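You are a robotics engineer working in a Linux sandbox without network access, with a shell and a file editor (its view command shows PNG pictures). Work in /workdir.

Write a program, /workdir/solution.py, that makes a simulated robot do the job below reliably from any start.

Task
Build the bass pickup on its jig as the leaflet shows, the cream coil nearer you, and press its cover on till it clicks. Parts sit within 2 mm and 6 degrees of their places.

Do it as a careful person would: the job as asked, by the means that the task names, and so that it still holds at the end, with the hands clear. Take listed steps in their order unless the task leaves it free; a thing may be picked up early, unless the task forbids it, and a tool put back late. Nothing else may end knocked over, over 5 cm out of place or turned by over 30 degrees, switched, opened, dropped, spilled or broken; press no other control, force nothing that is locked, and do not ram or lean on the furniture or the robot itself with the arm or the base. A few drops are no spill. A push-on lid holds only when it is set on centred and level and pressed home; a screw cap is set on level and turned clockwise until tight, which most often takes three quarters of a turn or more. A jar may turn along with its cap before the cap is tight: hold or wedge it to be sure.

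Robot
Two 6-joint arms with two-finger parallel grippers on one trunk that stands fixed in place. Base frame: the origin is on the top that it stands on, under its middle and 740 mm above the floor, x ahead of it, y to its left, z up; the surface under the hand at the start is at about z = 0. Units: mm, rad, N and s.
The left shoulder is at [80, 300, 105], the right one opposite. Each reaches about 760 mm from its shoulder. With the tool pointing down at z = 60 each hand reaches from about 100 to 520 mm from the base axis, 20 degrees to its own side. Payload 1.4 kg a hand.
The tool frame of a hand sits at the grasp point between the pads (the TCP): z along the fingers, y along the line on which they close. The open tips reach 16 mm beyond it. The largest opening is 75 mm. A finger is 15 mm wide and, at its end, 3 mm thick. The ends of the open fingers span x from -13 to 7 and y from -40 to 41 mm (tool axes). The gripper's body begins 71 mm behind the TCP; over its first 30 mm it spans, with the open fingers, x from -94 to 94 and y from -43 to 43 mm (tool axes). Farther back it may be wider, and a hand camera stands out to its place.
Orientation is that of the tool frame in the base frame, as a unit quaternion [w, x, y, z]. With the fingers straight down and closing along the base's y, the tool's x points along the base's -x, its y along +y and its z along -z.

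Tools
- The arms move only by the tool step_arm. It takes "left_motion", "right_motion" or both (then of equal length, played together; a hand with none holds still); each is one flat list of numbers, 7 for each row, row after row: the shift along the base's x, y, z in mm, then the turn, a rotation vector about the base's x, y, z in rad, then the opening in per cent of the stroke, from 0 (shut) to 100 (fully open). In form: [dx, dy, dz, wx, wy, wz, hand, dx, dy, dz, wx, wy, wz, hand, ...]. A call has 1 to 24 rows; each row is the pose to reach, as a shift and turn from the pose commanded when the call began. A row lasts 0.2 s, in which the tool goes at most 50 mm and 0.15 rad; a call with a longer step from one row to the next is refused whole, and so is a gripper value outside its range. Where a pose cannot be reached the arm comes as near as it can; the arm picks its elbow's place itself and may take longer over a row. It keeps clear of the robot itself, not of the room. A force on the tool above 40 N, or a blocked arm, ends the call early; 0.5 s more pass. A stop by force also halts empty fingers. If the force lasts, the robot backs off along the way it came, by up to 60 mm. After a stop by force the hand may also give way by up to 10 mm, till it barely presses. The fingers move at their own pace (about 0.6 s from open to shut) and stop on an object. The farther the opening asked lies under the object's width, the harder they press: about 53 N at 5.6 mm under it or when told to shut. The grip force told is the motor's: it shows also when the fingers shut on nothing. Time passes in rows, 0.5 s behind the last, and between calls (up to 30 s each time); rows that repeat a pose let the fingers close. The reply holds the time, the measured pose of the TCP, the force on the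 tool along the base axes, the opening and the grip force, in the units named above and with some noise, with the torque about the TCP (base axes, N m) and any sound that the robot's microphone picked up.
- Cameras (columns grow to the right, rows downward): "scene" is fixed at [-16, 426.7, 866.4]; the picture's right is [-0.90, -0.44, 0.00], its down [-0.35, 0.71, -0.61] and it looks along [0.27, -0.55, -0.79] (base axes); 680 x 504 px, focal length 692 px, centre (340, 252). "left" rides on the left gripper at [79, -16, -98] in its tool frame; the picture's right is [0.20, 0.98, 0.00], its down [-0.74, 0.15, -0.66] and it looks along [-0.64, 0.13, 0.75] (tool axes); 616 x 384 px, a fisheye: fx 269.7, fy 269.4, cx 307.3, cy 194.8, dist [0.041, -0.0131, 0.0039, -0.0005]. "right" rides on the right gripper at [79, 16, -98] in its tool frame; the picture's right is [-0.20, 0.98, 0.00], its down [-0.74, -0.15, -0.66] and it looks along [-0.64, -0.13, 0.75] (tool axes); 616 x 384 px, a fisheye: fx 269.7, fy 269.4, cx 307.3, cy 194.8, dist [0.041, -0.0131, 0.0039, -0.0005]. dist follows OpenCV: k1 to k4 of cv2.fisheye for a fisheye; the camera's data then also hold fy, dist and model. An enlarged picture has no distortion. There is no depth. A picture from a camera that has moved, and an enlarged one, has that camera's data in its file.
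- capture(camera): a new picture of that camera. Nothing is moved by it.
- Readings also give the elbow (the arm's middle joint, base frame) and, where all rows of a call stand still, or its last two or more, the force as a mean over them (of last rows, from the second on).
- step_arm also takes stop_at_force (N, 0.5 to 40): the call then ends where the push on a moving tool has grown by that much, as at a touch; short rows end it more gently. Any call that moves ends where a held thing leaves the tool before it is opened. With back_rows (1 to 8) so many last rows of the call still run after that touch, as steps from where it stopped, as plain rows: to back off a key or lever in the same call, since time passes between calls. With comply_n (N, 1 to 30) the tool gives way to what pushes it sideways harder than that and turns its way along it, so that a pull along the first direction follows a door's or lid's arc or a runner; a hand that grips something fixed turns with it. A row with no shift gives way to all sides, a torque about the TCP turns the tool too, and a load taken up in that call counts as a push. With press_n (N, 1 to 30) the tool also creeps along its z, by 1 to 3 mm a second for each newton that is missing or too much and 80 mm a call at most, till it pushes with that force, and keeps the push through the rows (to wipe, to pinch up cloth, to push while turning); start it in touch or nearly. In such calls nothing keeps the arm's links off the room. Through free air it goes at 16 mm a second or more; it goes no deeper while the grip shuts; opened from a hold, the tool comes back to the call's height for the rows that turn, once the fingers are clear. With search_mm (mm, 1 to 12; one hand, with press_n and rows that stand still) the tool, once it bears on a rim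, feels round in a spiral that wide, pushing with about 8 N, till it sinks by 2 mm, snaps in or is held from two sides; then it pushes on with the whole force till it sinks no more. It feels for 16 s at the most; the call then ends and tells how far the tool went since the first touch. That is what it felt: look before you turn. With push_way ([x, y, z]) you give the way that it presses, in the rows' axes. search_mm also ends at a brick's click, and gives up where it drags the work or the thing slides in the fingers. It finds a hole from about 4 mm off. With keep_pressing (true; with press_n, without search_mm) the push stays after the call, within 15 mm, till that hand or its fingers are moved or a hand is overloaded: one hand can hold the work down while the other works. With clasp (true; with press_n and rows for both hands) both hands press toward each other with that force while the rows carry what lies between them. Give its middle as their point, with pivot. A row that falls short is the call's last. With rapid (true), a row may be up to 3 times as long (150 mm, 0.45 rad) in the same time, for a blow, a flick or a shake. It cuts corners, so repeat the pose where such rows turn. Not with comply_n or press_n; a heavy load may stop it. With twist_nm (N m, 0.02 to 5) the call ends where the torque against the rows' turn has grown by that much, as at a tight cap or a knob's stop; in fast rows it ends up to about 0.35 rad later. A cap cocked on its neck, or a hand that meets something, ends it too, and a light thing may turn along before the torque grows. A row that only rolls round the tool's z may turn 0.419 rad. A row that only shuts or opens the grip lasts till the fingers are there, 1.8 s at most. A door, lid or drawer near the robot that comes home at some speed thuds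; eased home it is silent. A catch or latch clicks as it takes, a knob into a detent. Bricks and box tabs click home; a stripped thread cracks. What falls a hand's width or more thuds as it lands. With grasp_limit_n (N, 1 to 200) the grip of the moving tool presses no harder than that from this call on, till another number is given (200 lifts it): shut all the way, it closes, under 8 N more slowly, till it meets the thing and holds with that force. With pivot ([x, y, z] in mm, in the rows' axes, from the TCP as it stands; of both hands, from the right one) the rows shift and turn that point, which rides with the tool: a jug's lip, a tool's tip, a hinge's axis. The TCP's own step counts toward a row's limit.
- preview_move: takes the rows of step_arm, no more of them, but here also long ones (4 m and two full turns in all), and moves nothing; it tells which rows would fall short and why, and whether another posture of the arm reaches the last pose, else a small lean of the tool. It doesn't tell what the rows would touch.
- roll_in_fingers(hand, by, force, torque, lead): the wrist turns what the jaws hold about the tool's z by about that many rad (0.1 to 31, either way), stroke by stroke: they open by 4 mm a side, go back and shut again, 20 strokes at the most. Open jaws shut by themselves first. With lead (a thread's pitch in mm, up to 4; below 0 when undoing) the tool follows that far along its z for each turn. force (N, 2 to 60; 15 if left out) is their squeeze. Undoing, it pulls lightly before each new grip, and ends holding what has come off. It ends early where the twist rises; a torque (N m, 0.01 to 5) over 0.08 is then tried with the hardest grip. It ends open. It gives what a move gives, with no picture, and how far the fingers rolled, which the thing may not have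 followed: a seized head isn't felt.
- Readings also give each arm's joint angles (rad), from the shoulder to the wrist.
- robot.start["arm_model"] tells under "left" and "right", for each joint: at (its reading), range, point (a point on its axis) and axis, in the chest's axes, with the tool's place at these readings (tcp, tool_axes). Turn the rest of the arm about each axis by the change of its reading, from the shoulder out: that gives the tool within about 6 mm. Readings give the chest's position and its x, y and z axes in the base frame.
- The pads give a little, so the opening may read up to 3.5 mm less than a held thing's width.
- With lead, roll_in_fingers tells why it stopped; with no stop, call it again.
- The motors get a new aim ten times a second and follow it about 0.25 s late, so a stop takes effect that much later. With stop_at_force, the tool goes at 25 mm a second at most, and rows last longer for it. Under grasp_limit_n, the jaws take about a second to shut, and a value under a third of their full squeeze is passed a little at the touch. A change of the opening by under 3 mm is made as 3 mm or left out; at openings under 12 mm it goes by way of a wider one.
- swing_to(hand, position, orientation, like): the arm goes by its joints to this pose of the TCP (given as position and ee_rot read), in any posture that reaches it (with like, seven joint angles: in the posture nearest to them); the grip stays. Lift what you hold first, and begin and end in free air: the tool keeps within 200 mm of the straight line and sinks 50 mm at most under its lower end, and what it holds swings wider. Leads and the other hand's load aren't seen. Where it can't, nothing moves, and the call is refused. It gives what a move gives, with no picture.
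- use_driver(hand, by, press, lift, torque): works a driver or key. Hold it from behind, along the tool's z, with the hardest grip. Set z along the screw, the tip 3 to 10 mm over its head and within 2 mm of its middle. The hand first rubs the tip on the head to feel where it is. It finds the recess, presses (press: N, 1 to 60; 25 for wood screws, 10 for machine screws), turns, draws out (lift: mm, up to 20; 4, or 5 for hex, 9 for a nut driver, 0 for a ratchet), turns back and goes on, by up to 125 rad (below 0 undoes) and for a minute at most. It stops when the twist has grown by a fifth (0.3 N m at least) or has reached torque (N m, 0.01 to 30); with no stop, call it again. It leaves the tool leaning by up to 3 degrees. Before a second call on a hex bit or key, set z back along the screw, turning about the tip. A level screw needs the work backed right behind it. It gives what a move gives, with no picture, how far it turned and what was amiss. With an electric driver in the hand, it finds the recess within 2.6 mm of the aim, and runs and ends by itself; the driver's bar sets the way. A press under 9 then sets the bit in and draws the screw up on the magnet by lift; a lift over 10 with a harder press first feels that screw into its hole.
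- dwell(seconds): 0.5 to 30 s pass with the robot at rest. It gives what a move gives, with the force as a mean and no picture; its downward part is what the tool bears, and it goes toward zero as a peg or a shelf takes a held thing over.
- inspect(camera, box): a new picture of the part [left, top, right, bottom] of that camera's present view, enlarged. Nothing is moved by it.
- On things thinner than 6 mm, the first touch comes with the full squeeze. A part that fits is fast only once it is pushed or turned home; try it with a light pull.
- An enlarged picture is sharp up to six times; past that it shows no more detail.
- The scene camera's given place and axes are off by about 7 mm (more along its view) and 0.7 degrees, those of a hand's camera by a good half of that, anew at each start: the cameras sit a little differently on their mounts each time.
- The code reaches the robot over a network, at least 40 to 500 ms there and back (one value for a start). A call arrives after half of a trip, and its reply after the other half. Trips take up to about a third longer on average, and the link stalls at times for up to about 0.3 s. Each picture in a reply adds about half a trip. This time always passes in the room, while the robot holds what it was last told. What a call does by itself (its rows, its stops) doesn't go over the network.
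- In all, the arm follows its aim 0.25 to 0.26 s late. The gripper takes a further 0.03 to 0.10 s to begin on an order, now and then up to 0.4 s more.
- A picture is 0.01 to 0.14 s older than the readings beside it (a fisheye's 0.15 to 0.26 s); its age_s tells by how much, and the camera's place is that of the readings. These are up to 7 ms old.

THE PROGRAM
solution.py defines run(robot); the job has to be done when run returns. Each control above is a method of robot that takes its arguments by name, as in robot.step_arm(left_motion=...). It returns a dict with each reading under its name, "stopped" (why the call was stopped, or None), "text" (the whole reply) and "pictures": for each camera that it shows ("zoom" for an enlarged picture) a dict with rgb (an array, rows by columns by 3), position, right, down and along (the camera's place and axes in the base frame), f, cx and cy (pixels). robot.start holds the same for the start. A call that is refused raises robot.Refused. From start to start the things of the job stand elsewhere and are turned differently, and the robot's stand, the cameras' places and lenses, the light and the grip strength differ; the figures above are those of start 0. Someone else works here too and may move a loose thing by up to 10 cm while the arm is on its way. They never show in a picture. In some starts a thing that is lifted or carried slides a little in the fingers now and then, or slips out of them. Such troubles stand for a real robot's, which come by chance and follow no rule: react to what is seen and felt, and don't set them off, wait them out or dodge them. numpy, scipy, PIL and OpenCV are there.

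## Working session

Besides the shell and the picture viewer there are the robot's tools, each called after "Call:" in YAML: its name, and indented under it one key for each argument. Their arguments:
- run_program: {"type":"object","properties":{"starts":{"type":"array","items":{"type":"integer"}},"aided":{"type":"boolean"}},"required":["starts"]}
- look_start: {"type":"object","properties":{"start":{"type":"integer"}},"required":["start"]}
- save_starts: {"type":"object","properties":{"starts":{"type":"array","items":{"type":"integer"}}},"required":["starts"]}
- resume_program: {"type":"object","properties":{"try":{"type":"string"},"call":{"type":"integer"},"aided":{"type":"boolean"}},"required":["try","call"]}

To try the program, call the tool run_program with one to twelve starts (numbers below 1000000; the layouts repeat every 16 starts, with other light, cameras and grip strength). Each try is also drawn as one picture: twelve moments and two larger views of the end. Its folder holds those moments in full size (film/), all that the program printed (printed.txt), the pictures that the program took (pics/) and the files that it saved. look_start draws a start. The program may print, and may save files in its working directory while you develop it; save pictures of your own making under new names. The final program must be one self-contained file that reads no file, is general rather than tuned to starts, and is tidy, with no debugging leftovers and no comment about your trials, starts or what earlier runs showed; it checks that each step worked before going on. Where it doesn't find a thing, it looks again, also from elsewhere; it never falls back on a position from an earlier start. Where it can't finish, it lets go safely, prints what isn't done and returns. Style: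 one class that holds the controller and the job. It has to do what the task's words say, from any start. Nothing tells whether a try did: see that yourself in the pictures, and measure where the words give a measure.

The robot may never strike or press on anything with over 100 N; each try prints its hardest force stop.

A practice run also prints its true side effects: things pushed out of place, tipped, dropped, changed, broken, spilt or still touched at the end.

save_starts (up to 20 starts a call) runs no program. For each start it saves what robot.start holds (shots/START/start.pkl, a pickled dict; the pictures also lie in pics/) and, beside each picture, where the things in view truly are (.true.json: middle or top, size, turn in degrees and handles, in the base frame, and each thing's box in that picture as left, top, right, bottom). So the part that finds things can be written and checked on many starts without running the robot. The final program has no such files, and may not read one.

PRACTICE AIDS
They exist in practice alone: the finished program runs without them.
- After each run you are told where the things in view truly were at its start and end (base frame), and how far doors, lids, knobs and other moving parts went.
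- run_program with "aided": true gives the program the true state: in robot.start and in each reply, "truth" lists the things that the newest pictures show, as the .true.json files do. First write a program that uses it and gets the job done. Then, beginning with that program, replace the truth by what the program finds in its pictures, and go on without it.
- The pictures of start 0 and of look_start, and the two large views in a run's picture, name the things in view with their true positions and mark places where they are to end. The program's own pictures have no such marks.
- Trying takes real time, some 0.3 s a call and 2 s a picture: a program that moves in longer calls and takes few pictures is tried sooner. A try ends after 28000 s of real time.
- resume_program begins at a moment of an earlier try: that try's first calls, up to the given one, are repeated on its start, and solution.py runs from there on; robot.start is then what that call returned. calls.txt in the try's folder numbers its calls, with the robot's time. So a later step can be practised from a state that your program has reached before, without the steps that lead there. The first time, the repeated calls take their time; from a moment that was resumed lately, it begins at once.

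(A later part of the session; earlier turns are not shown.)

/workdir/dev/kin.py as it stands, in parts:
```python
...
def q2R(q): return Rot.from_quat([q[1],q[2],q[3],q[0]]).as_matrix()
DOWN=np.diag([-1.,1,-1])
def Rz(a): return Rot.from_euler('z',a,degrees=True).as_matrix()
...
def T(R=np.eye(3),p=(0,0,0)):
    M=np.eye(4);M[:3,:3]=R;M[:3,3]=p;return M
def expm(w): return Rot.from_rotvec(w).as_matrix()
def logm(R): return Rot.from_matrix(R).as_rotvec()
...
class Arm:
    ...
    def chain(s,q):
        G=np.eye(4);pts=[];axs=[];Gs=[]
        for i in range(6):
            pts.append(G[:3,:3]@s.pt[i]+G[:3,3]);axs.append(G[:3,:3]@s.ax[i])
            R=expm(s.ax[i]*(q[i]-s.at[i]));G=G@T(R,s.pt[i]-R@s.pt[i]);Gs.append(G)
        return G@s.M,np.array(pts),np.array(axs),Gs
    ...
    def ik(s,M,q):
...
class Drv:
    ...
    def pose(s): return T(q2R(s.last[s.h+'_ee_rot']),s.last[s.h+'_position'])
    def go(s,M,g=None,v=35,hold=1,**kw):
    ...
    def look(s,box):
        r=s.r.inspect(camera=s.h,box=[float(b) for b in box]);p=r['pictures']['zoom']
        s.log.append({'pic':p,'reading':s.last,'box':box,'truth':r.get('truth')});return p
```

View /workdir/v/a.png

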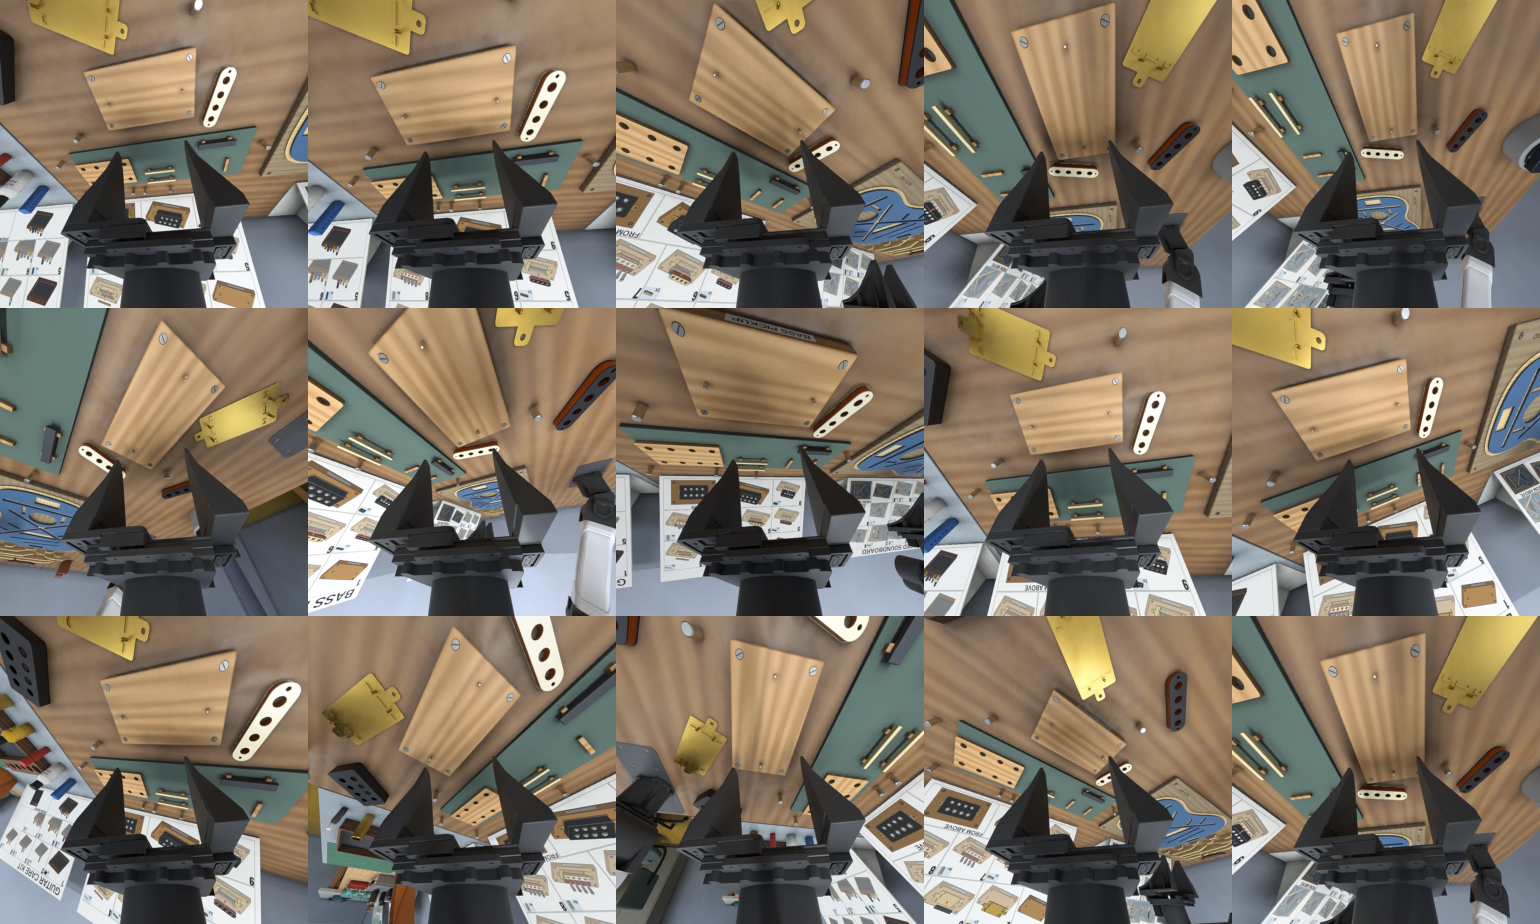

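```bash
cd /workdir; cat > dev/m1.py <<'EOF'
import json,numpy as np
np.set_printoptions(precision=1,suppress=True,linewidth=200)
def bp(c,uv,z):
    d=np.array(c['along'])+np.array(c['right'])*(uv[0]-c['cx'])/c['f']+np.array(c['down'])*(uv[1]-c['cy'])/c['f']
    p=np.array(c['position']);return p+d*(z-p[2])/d[2]
c=json.load(open('runs/003_start4/pics/008_zoom.json'))
P=np.array([bp(c,u,16) for u in [(107.5,196),(495.5,103),(558.5,306),(164,403),(167,293),(499,211),(77,181),(513,75),(590,325),(146,438)]]);m=P[:4].mean(0);print(m);print(P-m)
print(bp(c,(614,300),24))
c=json.load(open('runs/003_start4/pics/009_zoom.json'))
print(np.array([bp(c,(u-680,v),21) for u,v in [(1091,358),(1302,309),(1310,347),(1100,396)]]))
EOF
python3 dev/m1.py
cat > solution.py <<'EOF'
import sys,pickle,time; sys.path.insert(0,'/workdir/dev')
from kin import *
def run(robot):
    D=Drv(robot); A=Arm(robot.start,'right')
    def find(n): 
        tr=robot.capture(camera='scene')['truth']
        return [t for t in tr if t['name']==n]
    def zoom_at(P,size):
        M=D.pose(); cam=M[:3,3]+M[:3,:3]@[79,16,-98]
        Rc=M[:3,:3]@np.array([[-0.20,0.98,0],[-0.74,-0.15,-0.66],[-0.64,-0.13,0.75]]).T
        v=Rc.T@(np.array(P)-cam); th=np.arctan2(np.hypot(v[0],v[1]),v[2]); r=269.7*th*(1+.041*th*th)
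        u=np.array([307.3,194.8])+r*v[:2]/np.hypot(v[0],v[1]); w=269.7*size/2/np.linalg.norm(v)
        D.look([max(0,u[0]-w),max(0,u[1]-w),min(616,u[0]+w),min(384,u[1]+w)]); D.log[-1]['name']=name; D.log[-1]['thing']=t
    D.go(T(DOWN,[330,-200,120]))
    for name,size in (('base plate',150),('cream coil',120),('black coil',120),('pickup cover',130),('bar magnet',100),('maple spacer',100),('pole piece',50)):
        t=find(name)[-1]; c=np.array(t['centre']); az=np.degrees(np.arctan2(c[1]+300,c[0]-60))
        for k,(dy,out) in enumerate(((0,30),(90,30),(45,0),(0,0))):
            yaw=(t['yaw']+dy-az+90)%180-90+az
            R=Rz(yaw)@DOWN; p=c+Rz(yaw)@[out,0,0]; p[2]=62
            q,e=A.ik(T(R,p),np.array(D.last['right_joint angles'])[J])
            if e>0.1 or (q<A.rng[:,0]).any() or (q>A.rng[:,1]).any(): print('skip',name,k);continue
            D.go(T(R,p),hold=2); zoom_at(c,size)
            if name=='base plate' and k in (0,1):
                for sx in (-1,1): zoom_at(c+Rz(t['yaw'])@[42*sx,0,-4],64)
    pickle.dump((robot.start,D.log),open('log.pkl','wb'))
EOF
```

```text
[262.8 -71.4  16. ]
[[ 35.5  65.7   0. ]
 [ 35.8 -65.3   0. ]
 [-35.5 -65.6   0. ]
 [-35.9  65.2   0. ]
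 [ -0.9  55.2   0. ]
 [ -0.1 -56.   -0. ]
 [ 42.9  74.    0. ]
 [ 43.8 -73.6   0. ]
 [-44.  -73.6   0. ]
 [-45.6  73.6  -0. ]]
[ 222.8 -153.2   24. ]
[[373.1  79.7  21. ]
 [373.1  12.7  21. ]
 [360.3  13.3  21. ]
 [360.3  79.7  21. ]]
```

Call:
run_program:
  starts: [3]
  aided: true

```text
start 3: the program ran to its end; ended at 60 s after 50 calls; force stops 0; side effects: none; picture: runs/008_start3/film.png
truly, at the start (base frame, mm): base plate middle [201.0, 64.0, 7.0], turned 77.0 degrees; bar magnet middle [417.0, 2.0, 18.0], turned -89.0 degrees; maple spacer middle [509.0, -114.0, 18.0], turned -89.0 degrees; maple spacer middle [475.0, -115.0, 18.0], turned -89.0 degrees; cream coil middle [144.0, -149.0, 7.0], turned -144.0 degrees; black coil middle [319.0, 81.0, 7.0], turned -89.0 degrees; pole piece middle [294.0, -183.0, 5.0], turned -14.0 degrees; pole piece middle [426.0, -354.0, 12.0], turned -73.0 degrees; pole piece middle [421.0, -250.0, 20.0], turned 29.0 degrees; pole piece middle [215.0, -23.0, 12.0], turned -59.0 degrees; pole piece middle [412.0, -143.0, 20.0], turned 87.0 degrees; pole piece middle [224.0, -181.0, 12.0], turned 118.0 degrees; pole piece middle [338.0, -313.0, 12.0], turned 0.0 degrees; pole piece middle [181.0, -320.0, 12.0], turned 113.0 degrees; pickup cover middle [323.0, -239.0, 11.0], turned 75.0 degrees; guitar polish bottle middle [399.0, -418.0, 45.0], turned -90.0 degrees
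truly, at the end (base frame, mm): base plate middle [201.0, 64.0, 7.0], turned 77.0 degrees; bar magnet middle [417.0, 2.0, 18.0], turned -89.0 degrees; maple spacer middle [509.0, -114.0, 18.0], turned -89.0 degrees; maple spacer middle [475.0, -115.0, 18.0], turned -89.0 degrees; cream coil middle [144.0, -149.0, 7.0], turned -144.0 degrees; black coil middle [319.0, 81.0, 7.0], turned -89.0 degrees; pole piece middle [294.0, -183.0, 5.0], turned -14.0 degrees; pole piece middle [426.0, -354.0, 12.0], turned -73.0 degrees; pole piece middle [421.0, -250.0, 20.0], turned 29.0 degrees; pole piece middle [215.0, -23.0, 12.0], turned -59.0 degrees; pole piece middle [412.0, -143.0, 20.0], turned 87.0 degrees; pole piece middle [224.0, -181.0, 12.0], turned 118.0 degrees; pole piece middle [338.0, -313.0, 12.0], turned 0.0 degrees; pole piece middle [181.0, -320.0, 12.0], turned 113.0 degrees; pickup cover middle [323.0, -239.0, 11.0], turned 75.0 degrees; graphite tube middle [163.0, -418.0, 27.0], turned -90.0 degrees
skip black coil 0
skip black coil 1
skip black coil 3
skip bar magnet 0
skip bar magnet 1
skip bar magnet 3
skip maple spacer 0
skip maple spacer 1
skip maple spacer 3
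!! None ["right hand out of reach, approached as far as the arm can: row 9 (row 9: the arm would meet the robot's body; short by 4.0 mm and 0.157 rad)"]
!! None ["right hand out of reach, approached as far as the arm can: row 4 (row 4: the arm would meet the robot's body; short by 0.0 mm and 0.087 rad)"]
```

```bash
cd /workdir; python3 -c "
import pickle,cv2,numpy as np
st,log=pickle.load(open('runs/008_start3/log.pkl','rb'))
L=[l for l in log if 'pic' in l]
print([(i,l['name'][:7],int(l['pic']['f'])) for i,l in enumerate(L)])
a=[l['pic']['rgb'] for l in L]
cv2.imwrite('v/a.png',np.vstack([np.hstack([a[1],a[2]]),np.hstack([a[4],a[5]])])[:,:,::-1])
a=[cv2.resize(i,(400,400),interpolation=cv2.INTER_AREA) for i in a]
cv2.imwrite('v/b.png',np.vstack([np.hstack([a[i] for i in (8,9,13,14)]),np.hstack([a[i] for i in (17,18,19,21)])])[:,:,::-1])
"
```

```text
[(0, 'base pl', 505), (1, 'base pl', 1230), (2, 'base pl', 1653), (3, 'base pl', 504), (4, 'base pl', 1325), (5, 'base pl', 1175), (6, 'base pl', 563), (7, 'base pl', 565), (8, 'cream c', 655), (9, 'cream c', 653), (10, 'cream c', 758), (11, 'cream c', 754), (12, 'black c', 767), (13, 'pickup ', 589), (14, 'pickup ', 582), (15, 'pickup ', 670), (16, 'pickup ', 672), (17, 'bar mag', 902), (18, 'maple s', 893), (19, 'pole pi', 1593), (20, 'pole pi', 1722), (21, 'pole pi', 1812), (22, 'pole pi', 1785)]
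```

View /workdir/v/a.png

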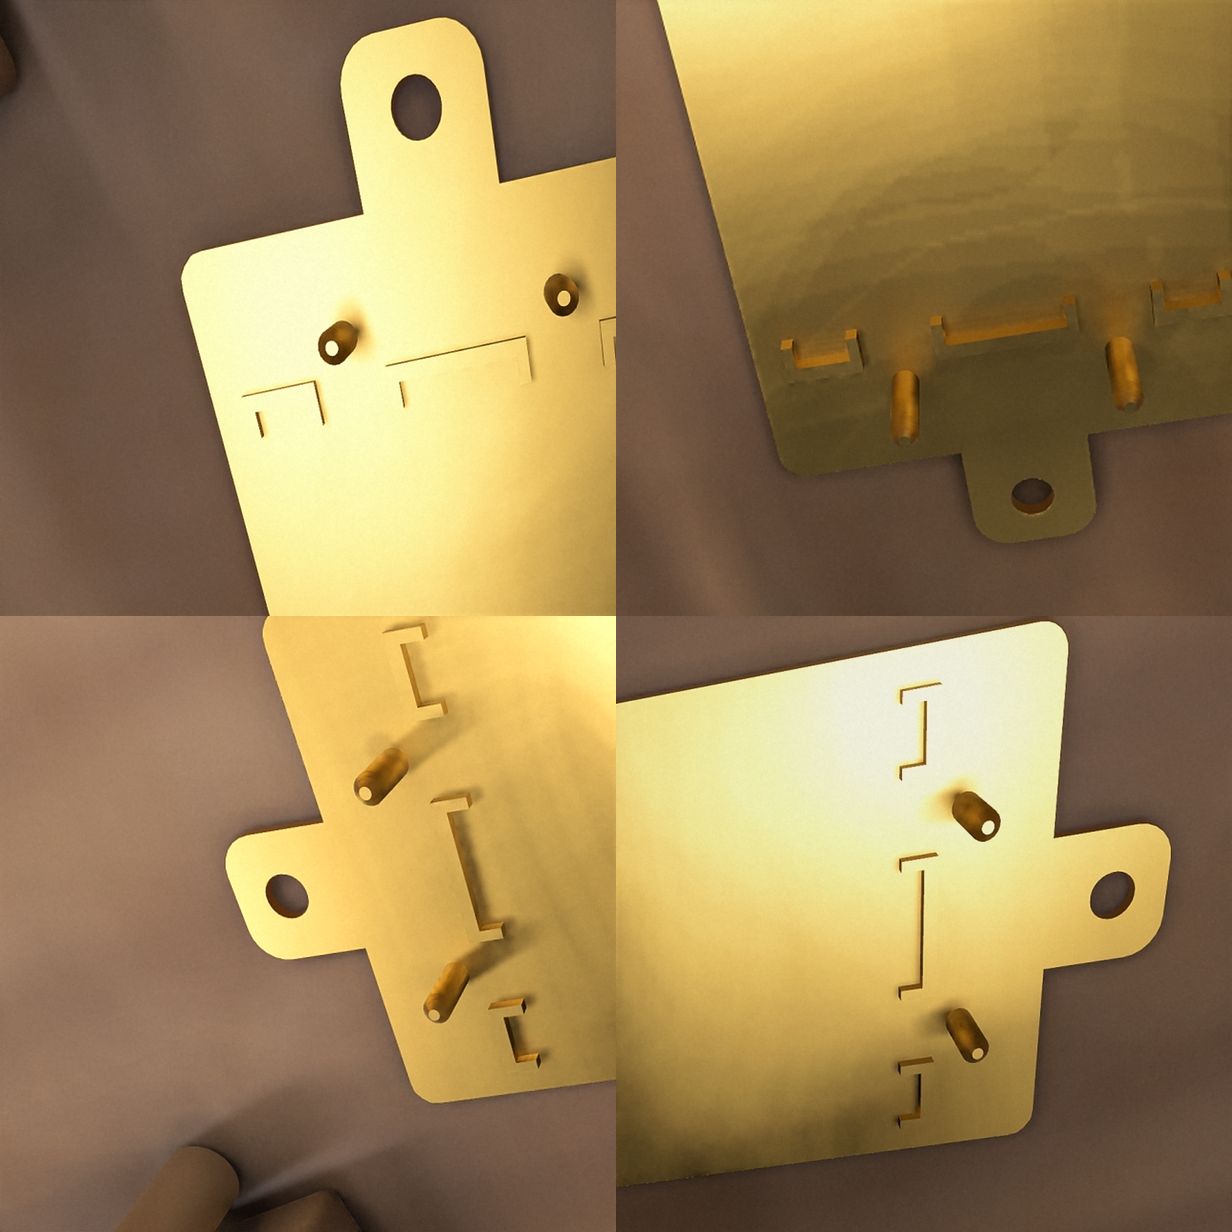

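View /workdir/v/b.png

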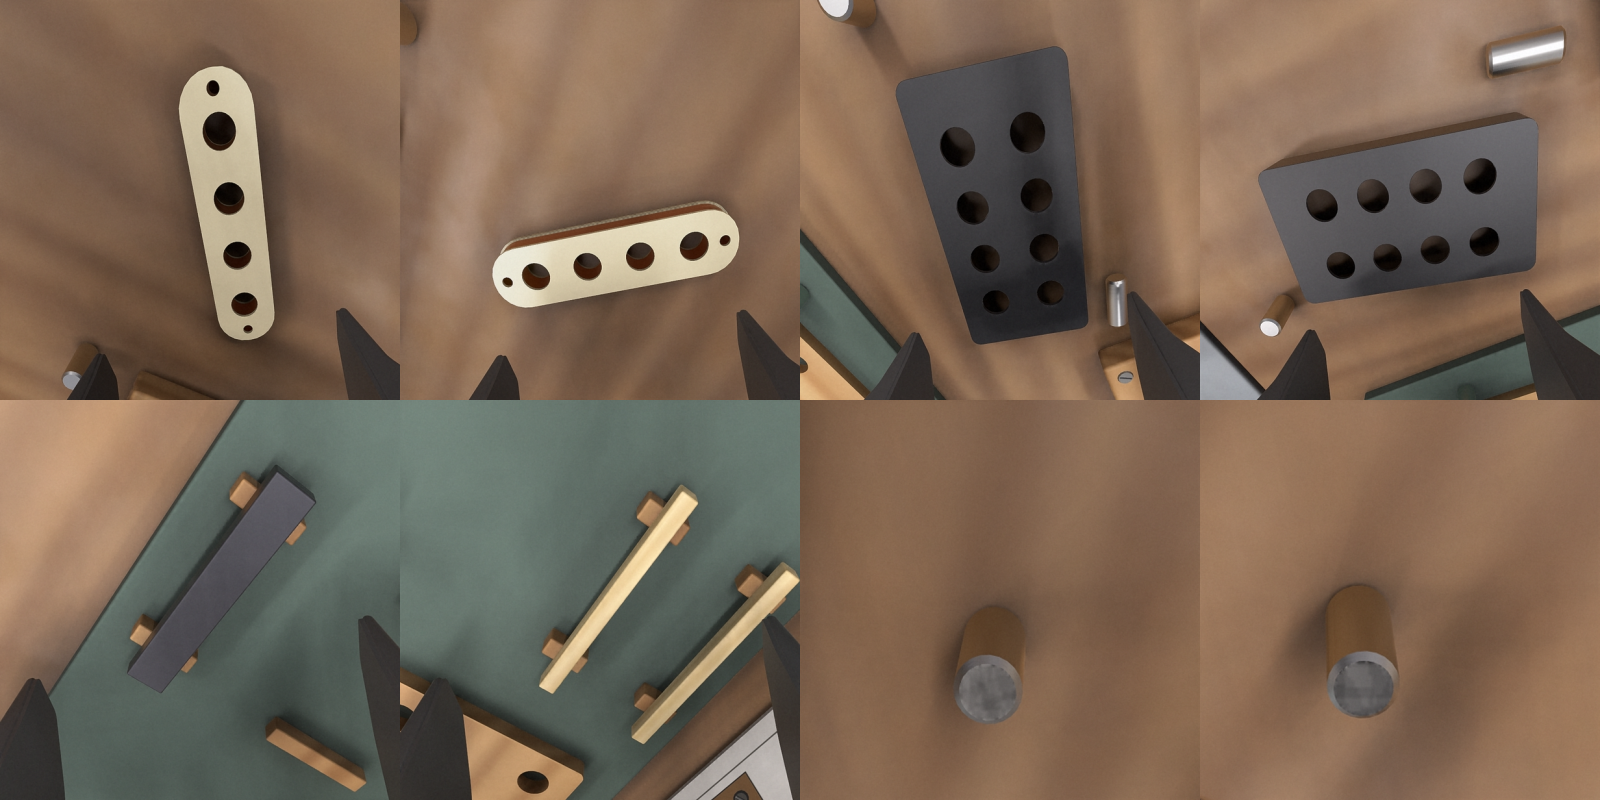

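```bash
cd /workdir; cat > dev/vis.py <<'EOF'
import numpy as np, cv2
from kin import *
cv2.setNumThreads(1)
def cam_of(p):
    A=np.array([p['right'],p['down'],p['along']]).T; U,_,V=np.linalg.svd(A)
    return T(U@V,p['position'])
def prep(p):
    im=np.sqrt(p['rgb'].astype(np.float32)+6)*16
    return dict(rgb=p['rgb'],im=cv2.GaussianBlur(im,(0,0),0.6),f=p['f'],c=np.array([p['cx'],p['cy']])-0.5,cam=cam_of(p))
def proj(v,X): return v['f']*X[...,:2]/X[...,2:]+v['c']
def tf(M,P): return P@M[:3,:3].T+M[:3,3]
def inv(M): return T(M[:3,:3].T,-M[:3,:3].T@M[:3,3])
def nudge(M,d): return M@T(expm(d[3:]),d[:3])
# rows: point(3) tangent(3) side normal(3) kind(0 top,1 bottom,2 hole)
def curve(xy,nrm,z,kind):
    n=len(xy);o=np.zeros(n)
    return np.c_[xy,o+z,-nrm[:,1],nrm[:,0],o,nrm,o,o+kind]
def ring(x,y,r,z,kind=0,n=20):
    a=(np.arange(n)+.5)*2*np.pi/n;u=np.c_[np.cos(a),np.sin(a)]
    return curve(u*r+[x,y],u*(-1 if kind==2 else 1),z,kind)
def line(a,b,z,kind,n):
    a=np.array(a,float);b=np.array(b,float);t=(b-a)/np.linalg.norm(b-a)
    return curve(a+np.outer((np.arange(n)+.5)/n,b-a),np.tile([t[1],-t[0]],(n,1)),z,kind)
def rrect(hx,hy,r,z,kind,nx,ny,nr):
    out=[line((-hx+r,-hy),(hx-r,-hy),z,kind,nx),line((hx-r,hy),(-hx+r,hy),z,kind,nx)]
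    if ny: out+=[line((hx,-hy+r),(hx,hy-r),z,kind,ny),line((-hx,hy-r),(-hx,-hy+r),z,kind,ny)]
    if nr:
        c=ring(0,0,r,z,kind,4*nr);c[:,:2]+=np.sign(c[:,:2])*[hx-r,hy-r];out.append(c)
    return np.vstack(out)
def geom(v,C,E):
    """C: part->camera"""
    X=tf(C,E[:,:3]);u=proj(v,X);t=proj(v,X+0.05*E[:,3:6]@C[:3,:3].T)-u
    t/=np.linalg.norm(t,axis=1)[:,None]+1e-12
    eye=inv(C)[:3,3]-E[:,:3];eye/=np.linalg.norm(eye,axis=1)[:,None]
    face=(eye*E[:,6:9]).sum(1)
    return X,u,np.c_[t[:,1],-t[:,0]],face
def profiles(v,u,n,R):
    s=np.arange(-R,R+.01,.5);t=np.c_[-n[:,1],n[:,0]]
    acc=0
    for k in (-1.5,0,1.5):
        xy=(u[:,None]+k*t[:,None]+s[None,:,None]*n[:,None]).astype(np.float32)
        acc=acc+cv2.remap(v['im'],xy[...,0],xy[...,1],cv2.INTER_CUBIC,borderMode=cv2.BORDER_REPLICATE)
    g=np.linalg.norm(acc[:,2:]-acc[:,:-2],axis=2)/3
    return s[1:-1],g
def find(v,u,n,sig,thr=2.0):
    s,g=profiles(v,u,n,np.ceil(2.5*sig+2))
    pk=(g[:,1:-1]>=g[:,:-2])&(g[:,1:-1]>g[:,2:])&(g[:,1:-1]>thr)
    sc=np.where(pk,np.sqrt(np.minimum(g[:,1:-1],25))*np.exp(-.5*(s[1:-1]/(1.3*sig))**2),0)
    i=sc.argmax(1)+1;k=np.arange(len(u));a,b,c=g[k,i-1],g[k,i],g[k,i+1]
    d=s[i]+.25*(a-c)/np.minimum(a-2*b+c,-1e-6)
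    return d,np.where(sc.max(1)>0,b/(b+4),0)
def usable(v,u,E,face):
    h,w=v['im'].shape[:2]
    ok=(u>3).all(1)&(u[:,0]<w-4)&(u[:,1]<h-4)&((E[:,9]!=1)|(face>0.15))
    if 'mask' in v:
        ui=np.clip(u,0,[w-1,h-1]).astype(int);ok&=v['mask'][ui[:,1],ui[:,0]]==0
    return ok
def fit(v,C,E,sigs=(6,4,3,2,1.5,1,1,.8),prior=None):
    for sig in sigs:
        X,u,n,face=geom(v,C,E);ok=usable(v,u,E,face)
        if ok.sum()<10: return C,0,None
        X,u,n,P=X[ok],u[ok],n[ok],E[ok,:3]
        d,w=find(v,u,n,sig)
        gx=np.c_[n,-(n*X[:,:2]).sum(1)/X[:,2]]*v['f']/X[:,2:]@C[:3,:3]
        Jm=np.c_[gx,np.cross(P,gx)];x=np.zeros(6)
        for _ in range(4):
            r=d-Jm@x;W=w/(1+(r/(0.6*sig))**2)**2
            H=(Jm.T*W)@Jm;x=np.linalg.solve(H+np.diag([1e-2]*3+[200]*3)*sig**2/4,(Jm.T*W)@d)
        C=nudge(C,x)
    r=d-Jm@x;good=(w>0)&(np.abs(r)<1)
    return C,good.mean(),dict(idx=np.nonzero(ok)[0],q=u+d[:,None]*n,n=n,w=w,r=r,good=good,H=H)
def orient(im,blur):
    a=cv2.GaussianBlur(im,(0,0),0.7)-cv2.GaussianBlur(im,(0,0),2.5)*0.9
    gx=cv2.Sobel(a,-1,1,0)/8;gy=cv2.Sobel(a,-1,0,1)/8
    c=(gx*gx-gy*gy).sum(2);s=(2*gx*gy).sum(2);m=np.hypot(c,s)
    return cv2.GaussianBlur(np.dstack([c,s])/(m+6)[...,None],(0,0),blur)
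def coarse(v,C,E,R=40,scales=(0.92,0.96,1,1.04,1.08),rots=(-6,-3,0,3,6),step=2):
    O=orient(v['im'],2.0);h,w=O.shape[:2]
    if 'mask' in v: O[v['mask']>0]=0
    best=(-1,)
    g=np.arange(-R,R+1,step);sh=np.stack(np.meshgrid(g,g),-1).reshape(-1,1,2)
    for sc in scales:
        for ro in rots:
            K=C@T(Rz(ro));K[:3,3]/=sc
            X,u,n,face=geom(v,K,E);ok=E[:,9]!=1;u=u[ok][::2];n=n[ok][::2]
            o=np.c_[n[:,0]**2-n[:,1]**2,2*n[:,0]*n[:,1]]
            xy=np.clip(np.rint(u).astype(int)+sh,0,[w-1,h-1]);s=(O[xy[...,1],xy[...,0]]*o).sum(2).mean(1)
            i=s.argmax()
            if s[i]>best[0]: best=(s[i],K,sh[i,0])
    s,K,d=best;a=K[:3,3]/np.linalg.norm(K[:3,3]);b=np.r_[K[:2,3]/K[2,3]+d/v['f'],1];b/=np.linalg.norm(b)
    return T(expm(np.cross(a,b)))@K,s
def draw(v,items,k=1):
    im=cv2.resize(v['rgb'][:,:,::-1],None,fx=k,fy=k,interpolation=cv2.INTER_CUBIC)
    for C,E,col in items:
        X,u,n,face=geom(v,C,E)
        for p in u[usable(v,u,E,face)]: cv2.circle(im,tuple(np.rint(((p+.5)*k-.5)*16).astype(int)),14,col,-1,cv2.LINE_AA,4)
    return im
def jig_model(hx=74,hy=44,sx=66,sy=36,sr=4,sz=0.3,H=16):
    return np.vstack([rrect(hx,hy,4,H,0,40,24,0)]+[ring(a*sx,b*sy,sr,H+sz,0,16) for a in(-1,1) for b in(-1,1)])
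EOF
cat > dev/cal1.py <<'EOF'
import sys,pickle; sys.path.insert(0,'/workdir/dev')
from vis import *
np.set_printoptions(precision=1,suppress=True,linewidth=200)
for s in (1,17,4):
    st,log=pickle.load(open(f'runs/007_start{s}/log.pkl','rb'))
    mag=[t for t in st['truth'] if t['name']=='bar magnet'][0]
    Jg=T(Rz(90),[mag['centre'][0]-104,mag['centre'][1]-112,0]);E=jig_model()
    ims=[];out=[]
    for l in [l for l in log if 'pic' in l]:
        v=prep(l['pic']);C0=inv(v['cam'])@Jg
        C,sc=coarse(v,C0,E,R=36);C,q,info=fit(v,C,E);C,q,info=fit(v,C,E)
        camt=Jg@inv(C)
        rd=l['reading'];tool=T(q2R(rd['right_ee_rot']),rd['right_position']);tt=camt@inv(v['cam'])@tool
        if s!=4 and len(out)<16 or s==1: print(s,len(out),'%.2f %.2f %.2f'%(sc,q,np.std(info['r'][info['good']])),'dp',tt[:3,3]-tool[:3,3],'dw',np.degrees(logm(camt[:3,:3]@v['cam'][:3,:3].T)))
        ims.append(cv2.resize(draw(v,[(C0,E,(0,0,255)),(C,E,(0,255,0))])[:400,100:500],(300,300),interpolation=cv2.INTER_AREA));out.append((l,C,q,info))
    pickle.dump((st,Jg,out),open(f'dev/cal{s}.pkl','wb'))
    if s==1: cv2.imwrite('v/a.png',np.vstack([np.hstack(ims[5*k:5*k+5]) for k in range(3)]))
EOF
time python3 dev/cal1.py
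```

```text
1 0 0.52 0.91 0.37 dp [10.2  0.2 -9.8] dw [-0.9  2.4  1.5]
1 1 0.48 0.90 0.40 dp [ 8.8 -0.1 -8.4] dw [-1.   2.   1.5]
1 2 0.43 0.87 0.37 dp [12.1  2.  -9.1] dw [-1.   1.7  1.4]
1 3 0.39 0.93 0.28 dp [10.   5.9 -9.4] dw [-1.   0.3  1.3]
1 4 0.52 0.98 0.32 dp [ 9.   5.9 -9.3] dw [-0.4  0.2  1.5]
1 5 0.48 0.94 0.32 dp [ 5.6  6.9 -9.1] dw [-0.6 -0.4  1.1]
1 6 0.37 0.70 0.32 dp [ -0.5   1.2 -11.5] dw [-1.5 -8.7  1.4]
1 7 0.37 0.88 0.32 dp [11.   1.9 -8.1] dw [-1.8  1.3  1.3]
1 8 0.51 0.99 0.38 dp [ 7.4  1.2 -8.6] dw [-1.   0.7  1.5]
1 9 0.54 0.91 0.41 dp [  8.5   1.9 -11. ] dw [-0.6  1.7  1.5]
1 10 0.53 0.91 0.35 dp [ 9.9 -1.2 -6.7] dw [-1.3  1.4  1.1]
1 11 0.46 0.96 0.30 dp [ 2.9 -1.2 -8.1] dw [-1.1  1.   1.4]
1 12 0.49 0.93 0.29 dp [ 0.4 -0.5 -8.4] dw [-0.7  0.7  1.5]
1 13 0.50 0.96 0.31 dp [11.9  2.7 -8.6] dw [-0.9  0.9  1.3]
1 14 0.45 0.92 0.30 dp [ 9.2  6.4 -8.4] dw [-0.8  0.3  1.5]
1 15 0.40 0.89 0.30 dp [ 8.7  6.8 -8.6] dw [-0.9 -0.2  1.5]
1 16 0.46 0.91 0.29 dp [ 9.9  5.4 -8.8] dw [-0.9  0.4  1.3]
1 17 0.35 0.88 0.28 dp [10.4  5.7 -8.8] dw [-0.9  0.3  1.3]
1 18 0.42 0.93 0.29 dp [ 9.   6.8 -8.7] dw [-0.8  0.2  1.5]
1 19 0.44 0.92 0.29 dp [ 9.7  6.4 -8.8] dw [-0.8  0.2  1.4]
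1 20 0.44 0.91 0.30 dp [ 9.3  6.1 -8.4] dw [-0.8  0.3  1.5]
1 21 0.48 0.92 0.31 dp [ 9.7  5.9 -8.6] dw [-0.8  0.2  1.2]
1 22 0.40 0.92 0.31 dp [ 9.4  6.9 -8.7] dw [-0.8  0.2  1.5]
1 23 0.40 0.86 0.29 dp [ 8.8  6.9 -8.5] dw [-0.9 -0.1  1.5]
1 24 0.40 0.91 0.32 dp [ 9.1  6.8 -8.5] dw [-0.9  0.2  1.6]
1 25 0.40 0.88 0.29 dp [ 9.1  6.8 -8.5] dw [-0.9  0.2  1.5]
1 26 0.44 0.95 0.29 dp [ 9.1  6.7 -8.5] dw [-0.9  0.1  1.5]
17 0 0.54 0.95 0.40 dp [-2.7  9.2  0.4] dw [-1.1  2.4  1.2]
17 1 0.52 0.93 0.37 dp [-4.   8.5  1.2] dw [-0.8  2.1  1.4]
17 2 0.52 0.86 0.42 dp [-1.6 -0.8  0.6] dw [-0.9  2.2  1.3]
17 3 0.45 0.90 0.33 dp [ 2.6 -6.4  0.6] dw [-1.   0.5  1.1]
17 4 0.50 0.93 0.32 dp [ 2.3 -5.9  0.1] dw [-1.   0.4  1.2]
17 5 0.51 0.94 0.33 dp [ 9.2 -5.8  0.3] dw [-0.9 -0.4  1.1]
17 6 0.46 0.93 0.27 dp [-1.6 -4.3 -4. ] dw [-1.2  0.6  1.6]
17 7 0.42 0.67 0.42 dp [-1.2 -1.3 -5.4] dw [1.5 4.4 4.4]
17 8 0.55 0.95 0.36 dp [-2.   9.   3.9] dw [-0.4  1.3  1.3]
17 9 0.53 0.93 0.39 dp [-3.9  6.5  1. ] dw [-0.2  1.9  1.7]
17 10 0.49 0.94 0.35 dp [-3.2 10.4 -0.6] dw [-1.1  1.7  0.8]
17 11 0.47 0.91 0.31 dp [-0.6 14.2  0.7] dw [-0.6  1.2  1.3]
17 12 0.41 0.56 0.45 dp [ 3.7 24.4  2.9] dw [-3.2  1.8  0.6]
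17 13 0.50 0.97 0.35 dp [-2.2  0.6  1. ] dw [-1.2  1.3  1.1]
17 14 0.46 0.85 0.27 dp [ 2.3 -5.6  1.2] dw [-1.1  0.6  1.2]
17 15 0.46 0.83 0.28 dp [ 1.3 -5.   0.7] dw [-1.1  0.3  1.4]
real	0m13.955s
user	0m13.672s
sys	0m0.428s
```

View /workdir/v/a.png

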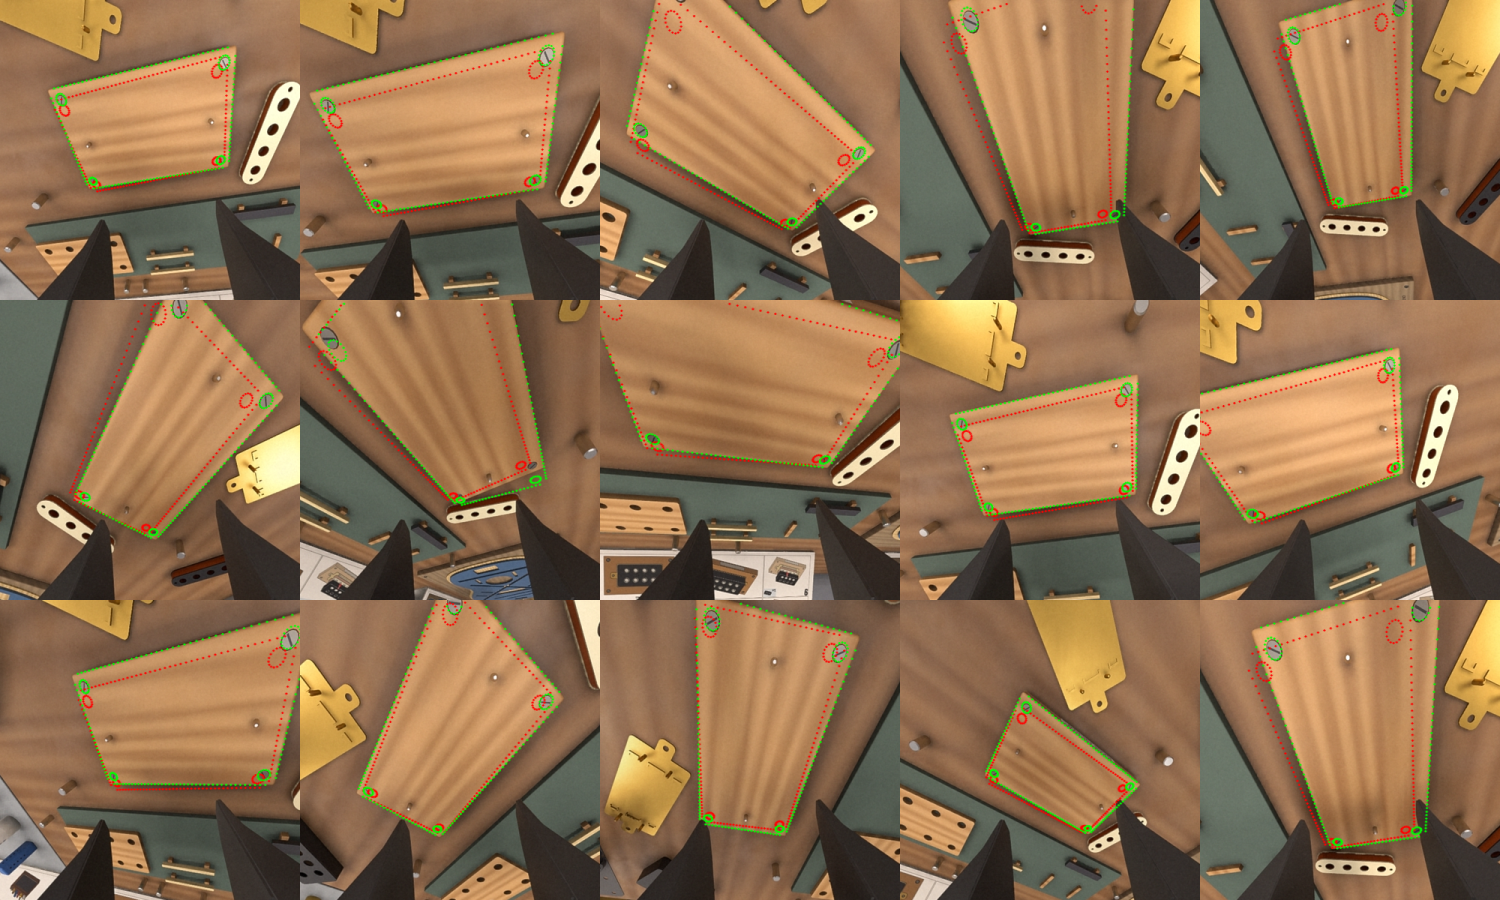

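```bash
cd /workdir; cat > dev/bundle.py <<'EOF'
from vis import *
from scipy.optimize import least_squares
def bundle(model,p0,free,views,iters=3,sigs=(1.5,1,.8),filt=None):
    """views: list of [v,C]"""
    p=dict(p0)
    for it in range(iters):
        obs=[]
        for w in views:
            E=model(**p);C,q,info=fit(w[0],w[1],E,sigs);w[1]=C
            g=(info['w']>0)&(np.abs(info['r'])<2.5)
            obs.append((info['idx'][g],info['q'][g],info['n'][g],np.sqrt(info['w'][g])))
        def res(x):
            E=model(**{**p,**dict(zip(free,x))});o=[]
            for k,(w,(i,q,n,ww)) in enumerate(zip(views,obs)):
                C=nudge(w[1],x[len(free)+6*k:len(free)+6*k+6])
                o.append(((proj(w[0],tf(C,E[i,:3]))-q)*n).sum(1)*ww)
            return np.concatenate(o+[(x[:len(free)]-[p0[f] for f in free])*0.3])
        r=least_squares(res,np.r_[[p[f] for f in free],np.zeros(6*len(views))],loss='cauchy',f_scale=0.4,max_nfev=12,x_scale='jac')
        p.update(zip(free,r.x))
        for k,w in enumerate(views): w[1]=nudge(w[1],r.x[len(free)+6*k:len(free)+6*k+6])
    print({k:round(float(x),2) for k,x in p.items()},'rms %.2f'%(1.48*np.median(np.abs(r.fun))))
    return p
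EOF
cat > dev/cal2.py <<'EOF'
import sys,pickle; sys.path.insert(0,'/workdir/dev')
from bundle import *
np.set_printoptions(precision=1,suppress=True,linewidth=200)
for s in (1,17,4):
    st,Jg,out=pickle.load(open(f'dev/cal{s}.pkl','rb'))
    views=[[prep(l['pic']),C] for l,C,q,info in out[:15] if q>0.82]
    bundle(jig_model,dict(hx=74,hy=44,sx=66,sy=36,sr=4,sz=0.3,H=16),['hx','hy','sy','sr','sz'],views)
ims=[]
for s in (0,1,17,4,8,3):
    st=pickle.load(open(f'shots/{s}/start.pkl','rb'))
    tool=T(q2R(st['right_ee_rot']),st['right_position']);m=inv(tool)@cam_of(st['pictures']['right'])
    print(s,m[:3,3],np.degrees(logm(m[:3,:3])))
    ims.append(cv2.resize(st['pictures']['right']['rgb'][130:260,190:430,::-1],None,fx=2,fy=2))
cv2.imwrite('v/a.png',np.vstack([np.hstack(ims[:3]),np.hstack(ims[3:])]))
EOF
time python3 dev/cal2.py
```

```text
{'hx': 74.76, 'hy': 44.77, 'sx': 66.0, 'sy': 36.01, 'sr': 3.95, 'sz': 1.17, 'H': 16.0} rms 0.13
{'hx': 74.72, 'hy': 44.71, 'sx': 66.0, 'sy': 36.05, 'sr': 3.97, 'sz': 0.84, 'H': 16.0} rms 0.18
{'hx': 74.77, 'hy': 44.79, 'sx': 66.0, 'sy': 36.06, 'sr': 3.97, 'sz': 1.03, 'H': 16.0} rms 0.18
0 [ 79.4  16.7 -97. ] [-29.6 -36.3  96.9]
1 [ 78.9  17.  -96.4] [-29.5 -36.3  96.8]
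17 [ 79.3  16.3 -97.2] [-29.4 -36.3  96.7]
4 [ 79.   15.8 -96.8] [-29.7 -36.3  96.9]
8 [ 78.   16.4 -96.6] [-29.4 -36.4  96.9]
3 [ 78.2  17.1 -97.2] [-29.4 -36.3  96.8]
real	0m6.074s
user	0m11.149s
sys	0m0.227s
```

View /workdir/v/a.png

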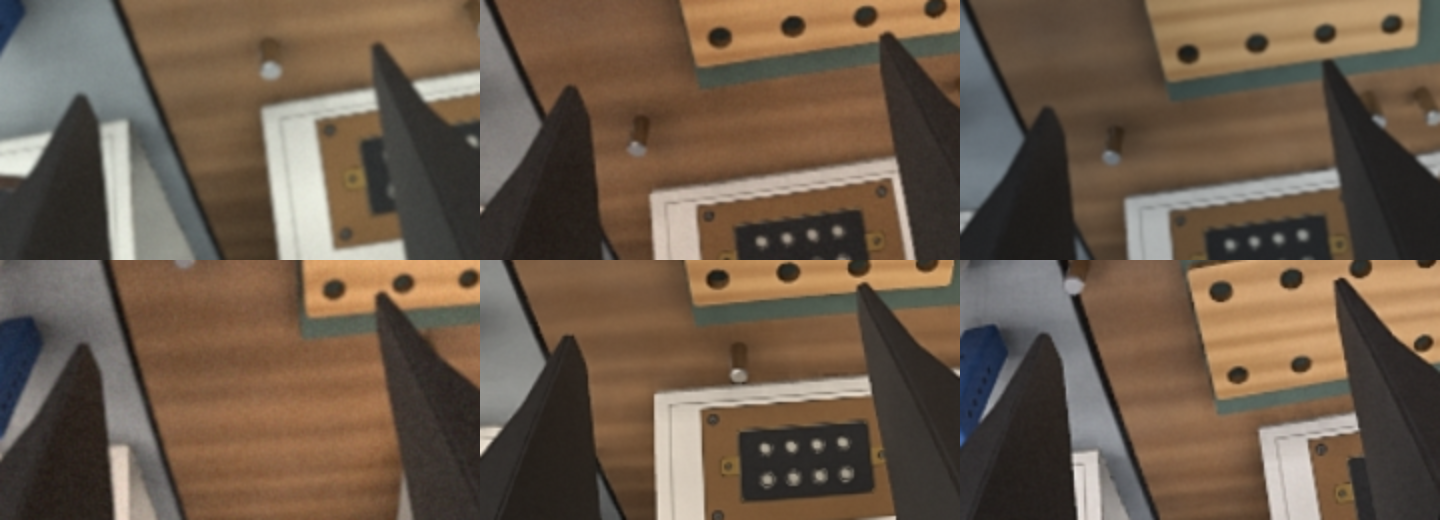

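```bash
cd /workdir; sed -i 's/def jig_model(hx=74,hy=44,sx=66,sy=36,sr=4,sz=0.3,H=16)/def jig_model(hx=74.75,hy=44.75,sx=66,sy=36,sr=3.97,sz=0.9,H=16)/' dev/vis.py; python3 dev/cal1.py >/dev/null; cat > dev/cal3.py <<'EOF'
import sys,pickle; sys.path.insert(0,'/workdir/dev')
from bundle import *
np.set_printoptions(precision=2,suppress=True,linewidth=200)
for s in (1,17,4):
    st,Jg,out=pickle.load(open(f'dev/cal{s}.pkl','rb'));A=Arm(st,'right')
    ms=[inv(T(q2R(l['reading']['right_ee_rot']),l['reading']['right_position']))@cam_of(l['pic']) for l,*_ in out]
    mt=T(Rot.from_matrix([m[:3,:3] for m in ms]).mean().as_matrix(),np.mean([m[:3,3] for m in ms],0))
    print(s,'mount',mt[:3,3],np.std([m[:3,3] for m in ms],0),np.degrees(logm(mt[:3,:3])))
    obs=[]
    for l,C,q,info in out:
        if q<0.8: continue
        qq,_=A.ik(cam_of(l['pic'])@inv(mt),np.array(l['reading']['right_joint angles'])[J])
        obs.append((qq,C,info['H'],np.array(l['reading']['right_joint angles'])[J]))
    def tau(q):
        F,p,a,G=A.chain(q)
        com=[(1,(p[1]+p[2])/2,1.2),(2,(p[2]+p[3])/2,1.0),(3,(p[3]+p[4])/2,0.45),(4,p[5],0.4),(5,tf(F,np.array([-38.,0,-100])),0.7)]
        return np.array([sum(m*9.81e-3*np.cross(c-p[j],[0,0,-1])@a[j] for k,c,m in com if k>=j) for j in range(6)])
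    taus=[tau(o[0]) for o in obs]
    def res(x,full=False):
        Jm=nudge(Jg,[x[12],x[13],0,0,0,x[14]]);o=[];raw=[]
        for (q,C,H,_),t in zip(obs,taus):
            cam=A.fk(q+x[:6]+np.r_[0,x[15:19],0]*t)@nudge(mt,x[6:12])
            D=inv(C)@inv(cam)@Jm;e=np.r_[D[:3,3],logm(D[:3,:3])];raw.append(np.r_[e[:3],np.degrees(e[3:])])
            o.append(e/np.r_[[.4]*3,[.003]*3])
        if full: return np.array(raw)
        return np.concatenate(o+[x[:6]/.03,x[6:9]/4,x[9:12]/.007,x[15:19]/cs])
    for cs in (1e-6,0.02):
        r=least_squares(res,np.zeros(19),x_scale='jac',loss='soft_l1');x=r.x
        print(' off',np.degrees(x[:6]),'mount',mt[:3,:3]@x[6:9],np.degrees(x[9:12]),'jig',x[12:14],np.degrees(x[14]).round(2),'c deg/Nm',np.degrees(x[15:19]),'rms',res(x,True).std(0))
    if s==1: print(np.c_[res(x,True),taus])
EOF
python3 dev/cal3.py
```

```text
1 mount [ 78.32  16.85 -96.63] [0.69 0.4  0.16] [-29.5  -36.31  96.89]
 off [-0.   -0.03  1.08 -0.25  0.29 -1.18] mount [-3.99 -3.6   2.35] [ 0.4  -0.15 -0.12] jig [-6.87  7.24] -0.28 c deg/Nm [-0.  0.  0. -0.] rms [0.51 0.48 0.45 0.19 0.09 0.15]
 off [ 0.   -0.31  1.07  0.12  0.3  -1.23] mount [-4.08 -3.49  4.26] [ 0.38 -0.14 -0.12] jig [-7.12  7.59] -0.22 c deg/Nm [ 0.02 -0.04  0.5   0.12] rms [0.5  0.39 0.46 0.18 0.08 0.15]
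[[ 0.05  0.9   0.62  0.14  0.08  0.02  0.    7.09  5.12  0.04  0.02 -0.  ]
 [ 0.08  0.1   0.96 -0.02  0.05  0.03  0.    7.16  5.02  0.05  0.02 -0.  ]
 [-0.83 -0.48 -0.05 -0.12 -0.12 -0.09  0.    7.5   5.04  0.05 -0.   -0.  ]
 [-0.79 -0.17 -0.5   0.09  0.2  -0.25  0.    7.01  5.01  0.05 -0.03 -0.  ]
 [ 0.23  0.91 -0.36  0.01 -0.01  0.02  0.    6.9   5.13  0.05 -0.03 -0.  ]
 [-1.01 -0.01 -0.25  0.26  0.03 -0.27  0.    5.43  5.05  0.07 -0.04 -0.  ]
 [-0.2  -0.29 -0.12 -0.35  0.08  0.19  0.    5.29  5.53  0.51  0.07  0.  ]
 [ 0.64  0.04  0.09 -0.06 -0.    0.33  0.    4.82  5.67  0.67 -0.06 -0.  ]
 [ 0.2  -0.52  0.7  -0.41 -0.2   0.09  0.    8.42  4.74 -0.3   0.09 -0.  ]
 [ 0.04 -0.09  0.49 -0.22 -0.03  0.05  0.    6.29  5.23  0.25  0.2  -0.01]
 [ 0.15 -0.27  0.04 -0.21  0.02 -0.13  0.    8.32  4.77 -0.28 -0.13  0.01]
 [-0.33  0.32  1.02 -0.16  0.08  0.06  0.    5.86  5.04  0.06  0.04  0.  ]
 [ 0.09  0.17  1.17 -0.09 -0.11  0.05  0.    4.59  5.07  0.09  0.04  0.  ]
 [-0.52 -0.09  0.46 -0.44  0.06 -0.21  0.    5.77  5.12  0.05 -0.   -0.  ]
 [ 0.02  0.24  0.06  0.08  0.07  0.    0.    6.73  4.97  0.06 -0.03 -0.  ]
 [ 0.2   0.05 -0.23  0.08 -0.01  0.05  0.    6.91  4.98  0.06 -0.03  0.  ]
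 [-1.05 -0.45 -0.35  0.15  0.1  -0.18  0.    6.76  4.95  0.05 -0.03 -0.  ]
 [-0.84 -0.82 -0.24 -0.03  0.06 -0.21  0.    6.92  4.99  0.06 -0.03  0.  ]
 [ 0.5   0.37 -0.34 -0.01  0.11  0.03  0.    6.77  4.97  0.06 -0.03 -0.  ]
 [ 0.06 -0.2  -0.37  0.07  0.05 -0.09  0.    6.76  5.    0.06 -0.03 -0.  ]
 [-0.22  0.15  0.04  0.06  0.07 -0.01  0.    6.76  4.98  0.06 -0.03 -0.  ]
 [-0.73 -0.57 -0.21  0.08  0.06 -0.25  0.    6.7   4.96  0.05 -0.03 -0.  ]
 [ 0.49 -0.12 -0.32  0.01  0.04  0.09  0.    6.73  4.98  0.06 -0.03  0.  ]
 [ 0.47  0.27 -0.06 -0.06  0.07  0.15  0.    6.73  4.98  0.06 -0.03  0.  ]
 [ 0.42  0.27 -0.01 -0.33  0.01  0.15  0.    6.74  4.98  0.06 -0.03  0.  ]
 [ 0.38  0.2  -0.01 -0.3  -0.01  0.07  0.    6.73  4.98  0.06 -0.03  0.  ]
 [ 0.31  0.18 -0.04 -0.08  0.04  0.04  0.    6.73  4.98  0.06 -0.03  0.  ]]
17 mount [ 78.91  16.72 -96.93] [0.28 0.47 0.18] [-29.5  -36.26  96.85]
 off [ 0.   -0.22  1.19 -0.19  0.23 -0.74] mount [ 7.99  3.64 -7.11] [ 0.75 -0.03 -0.15] jig [-7.99  8.03] -0.5 c deg/Nm [-0.  0.  0. -0.] rms [0.44 0.42 0.43 0.27 0.14 0.14]
 off [-0.    0.12  0.83  0.17  0.21 -0.94] mount [ 8.15  3.92 -5.59] [ 0.74 -0.04 -0.18] jig [-7.47  7.48] -0.28 c deg/Nm [-0.03 -0.03  0.43  0.14] rms [0.42 0.38 0.42 0.26 0.12 0.14]
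4 mount [ 79.14  16.34 -96.78] [0.43 0.54 0.21] [-29.56 -36.39  96.77]
 off [ 0.    0.4   0.9   0.33  0.86 -4.65] mount [-1.24  0.49 -4.09] [0.65 0.3  0.07] jig [-9.94  6.55] -0.22 c deg/Nm [ 0.  0.  0. -0.] rms [0.47 0.54 0.65 0.23 0.12 0.18]
 off [ 0.   -0.51  0.38  0.59  0.86 -4.66] mount [-1.48  0.54 -2.37] [0.63 0.3  0.07] jig [-10.67   7.34] -0.21 c deg/Nm [0.08 0.11 0.32 0.18] rms [0.46 0.49 0.63 0.21 0.13 0.19]
```

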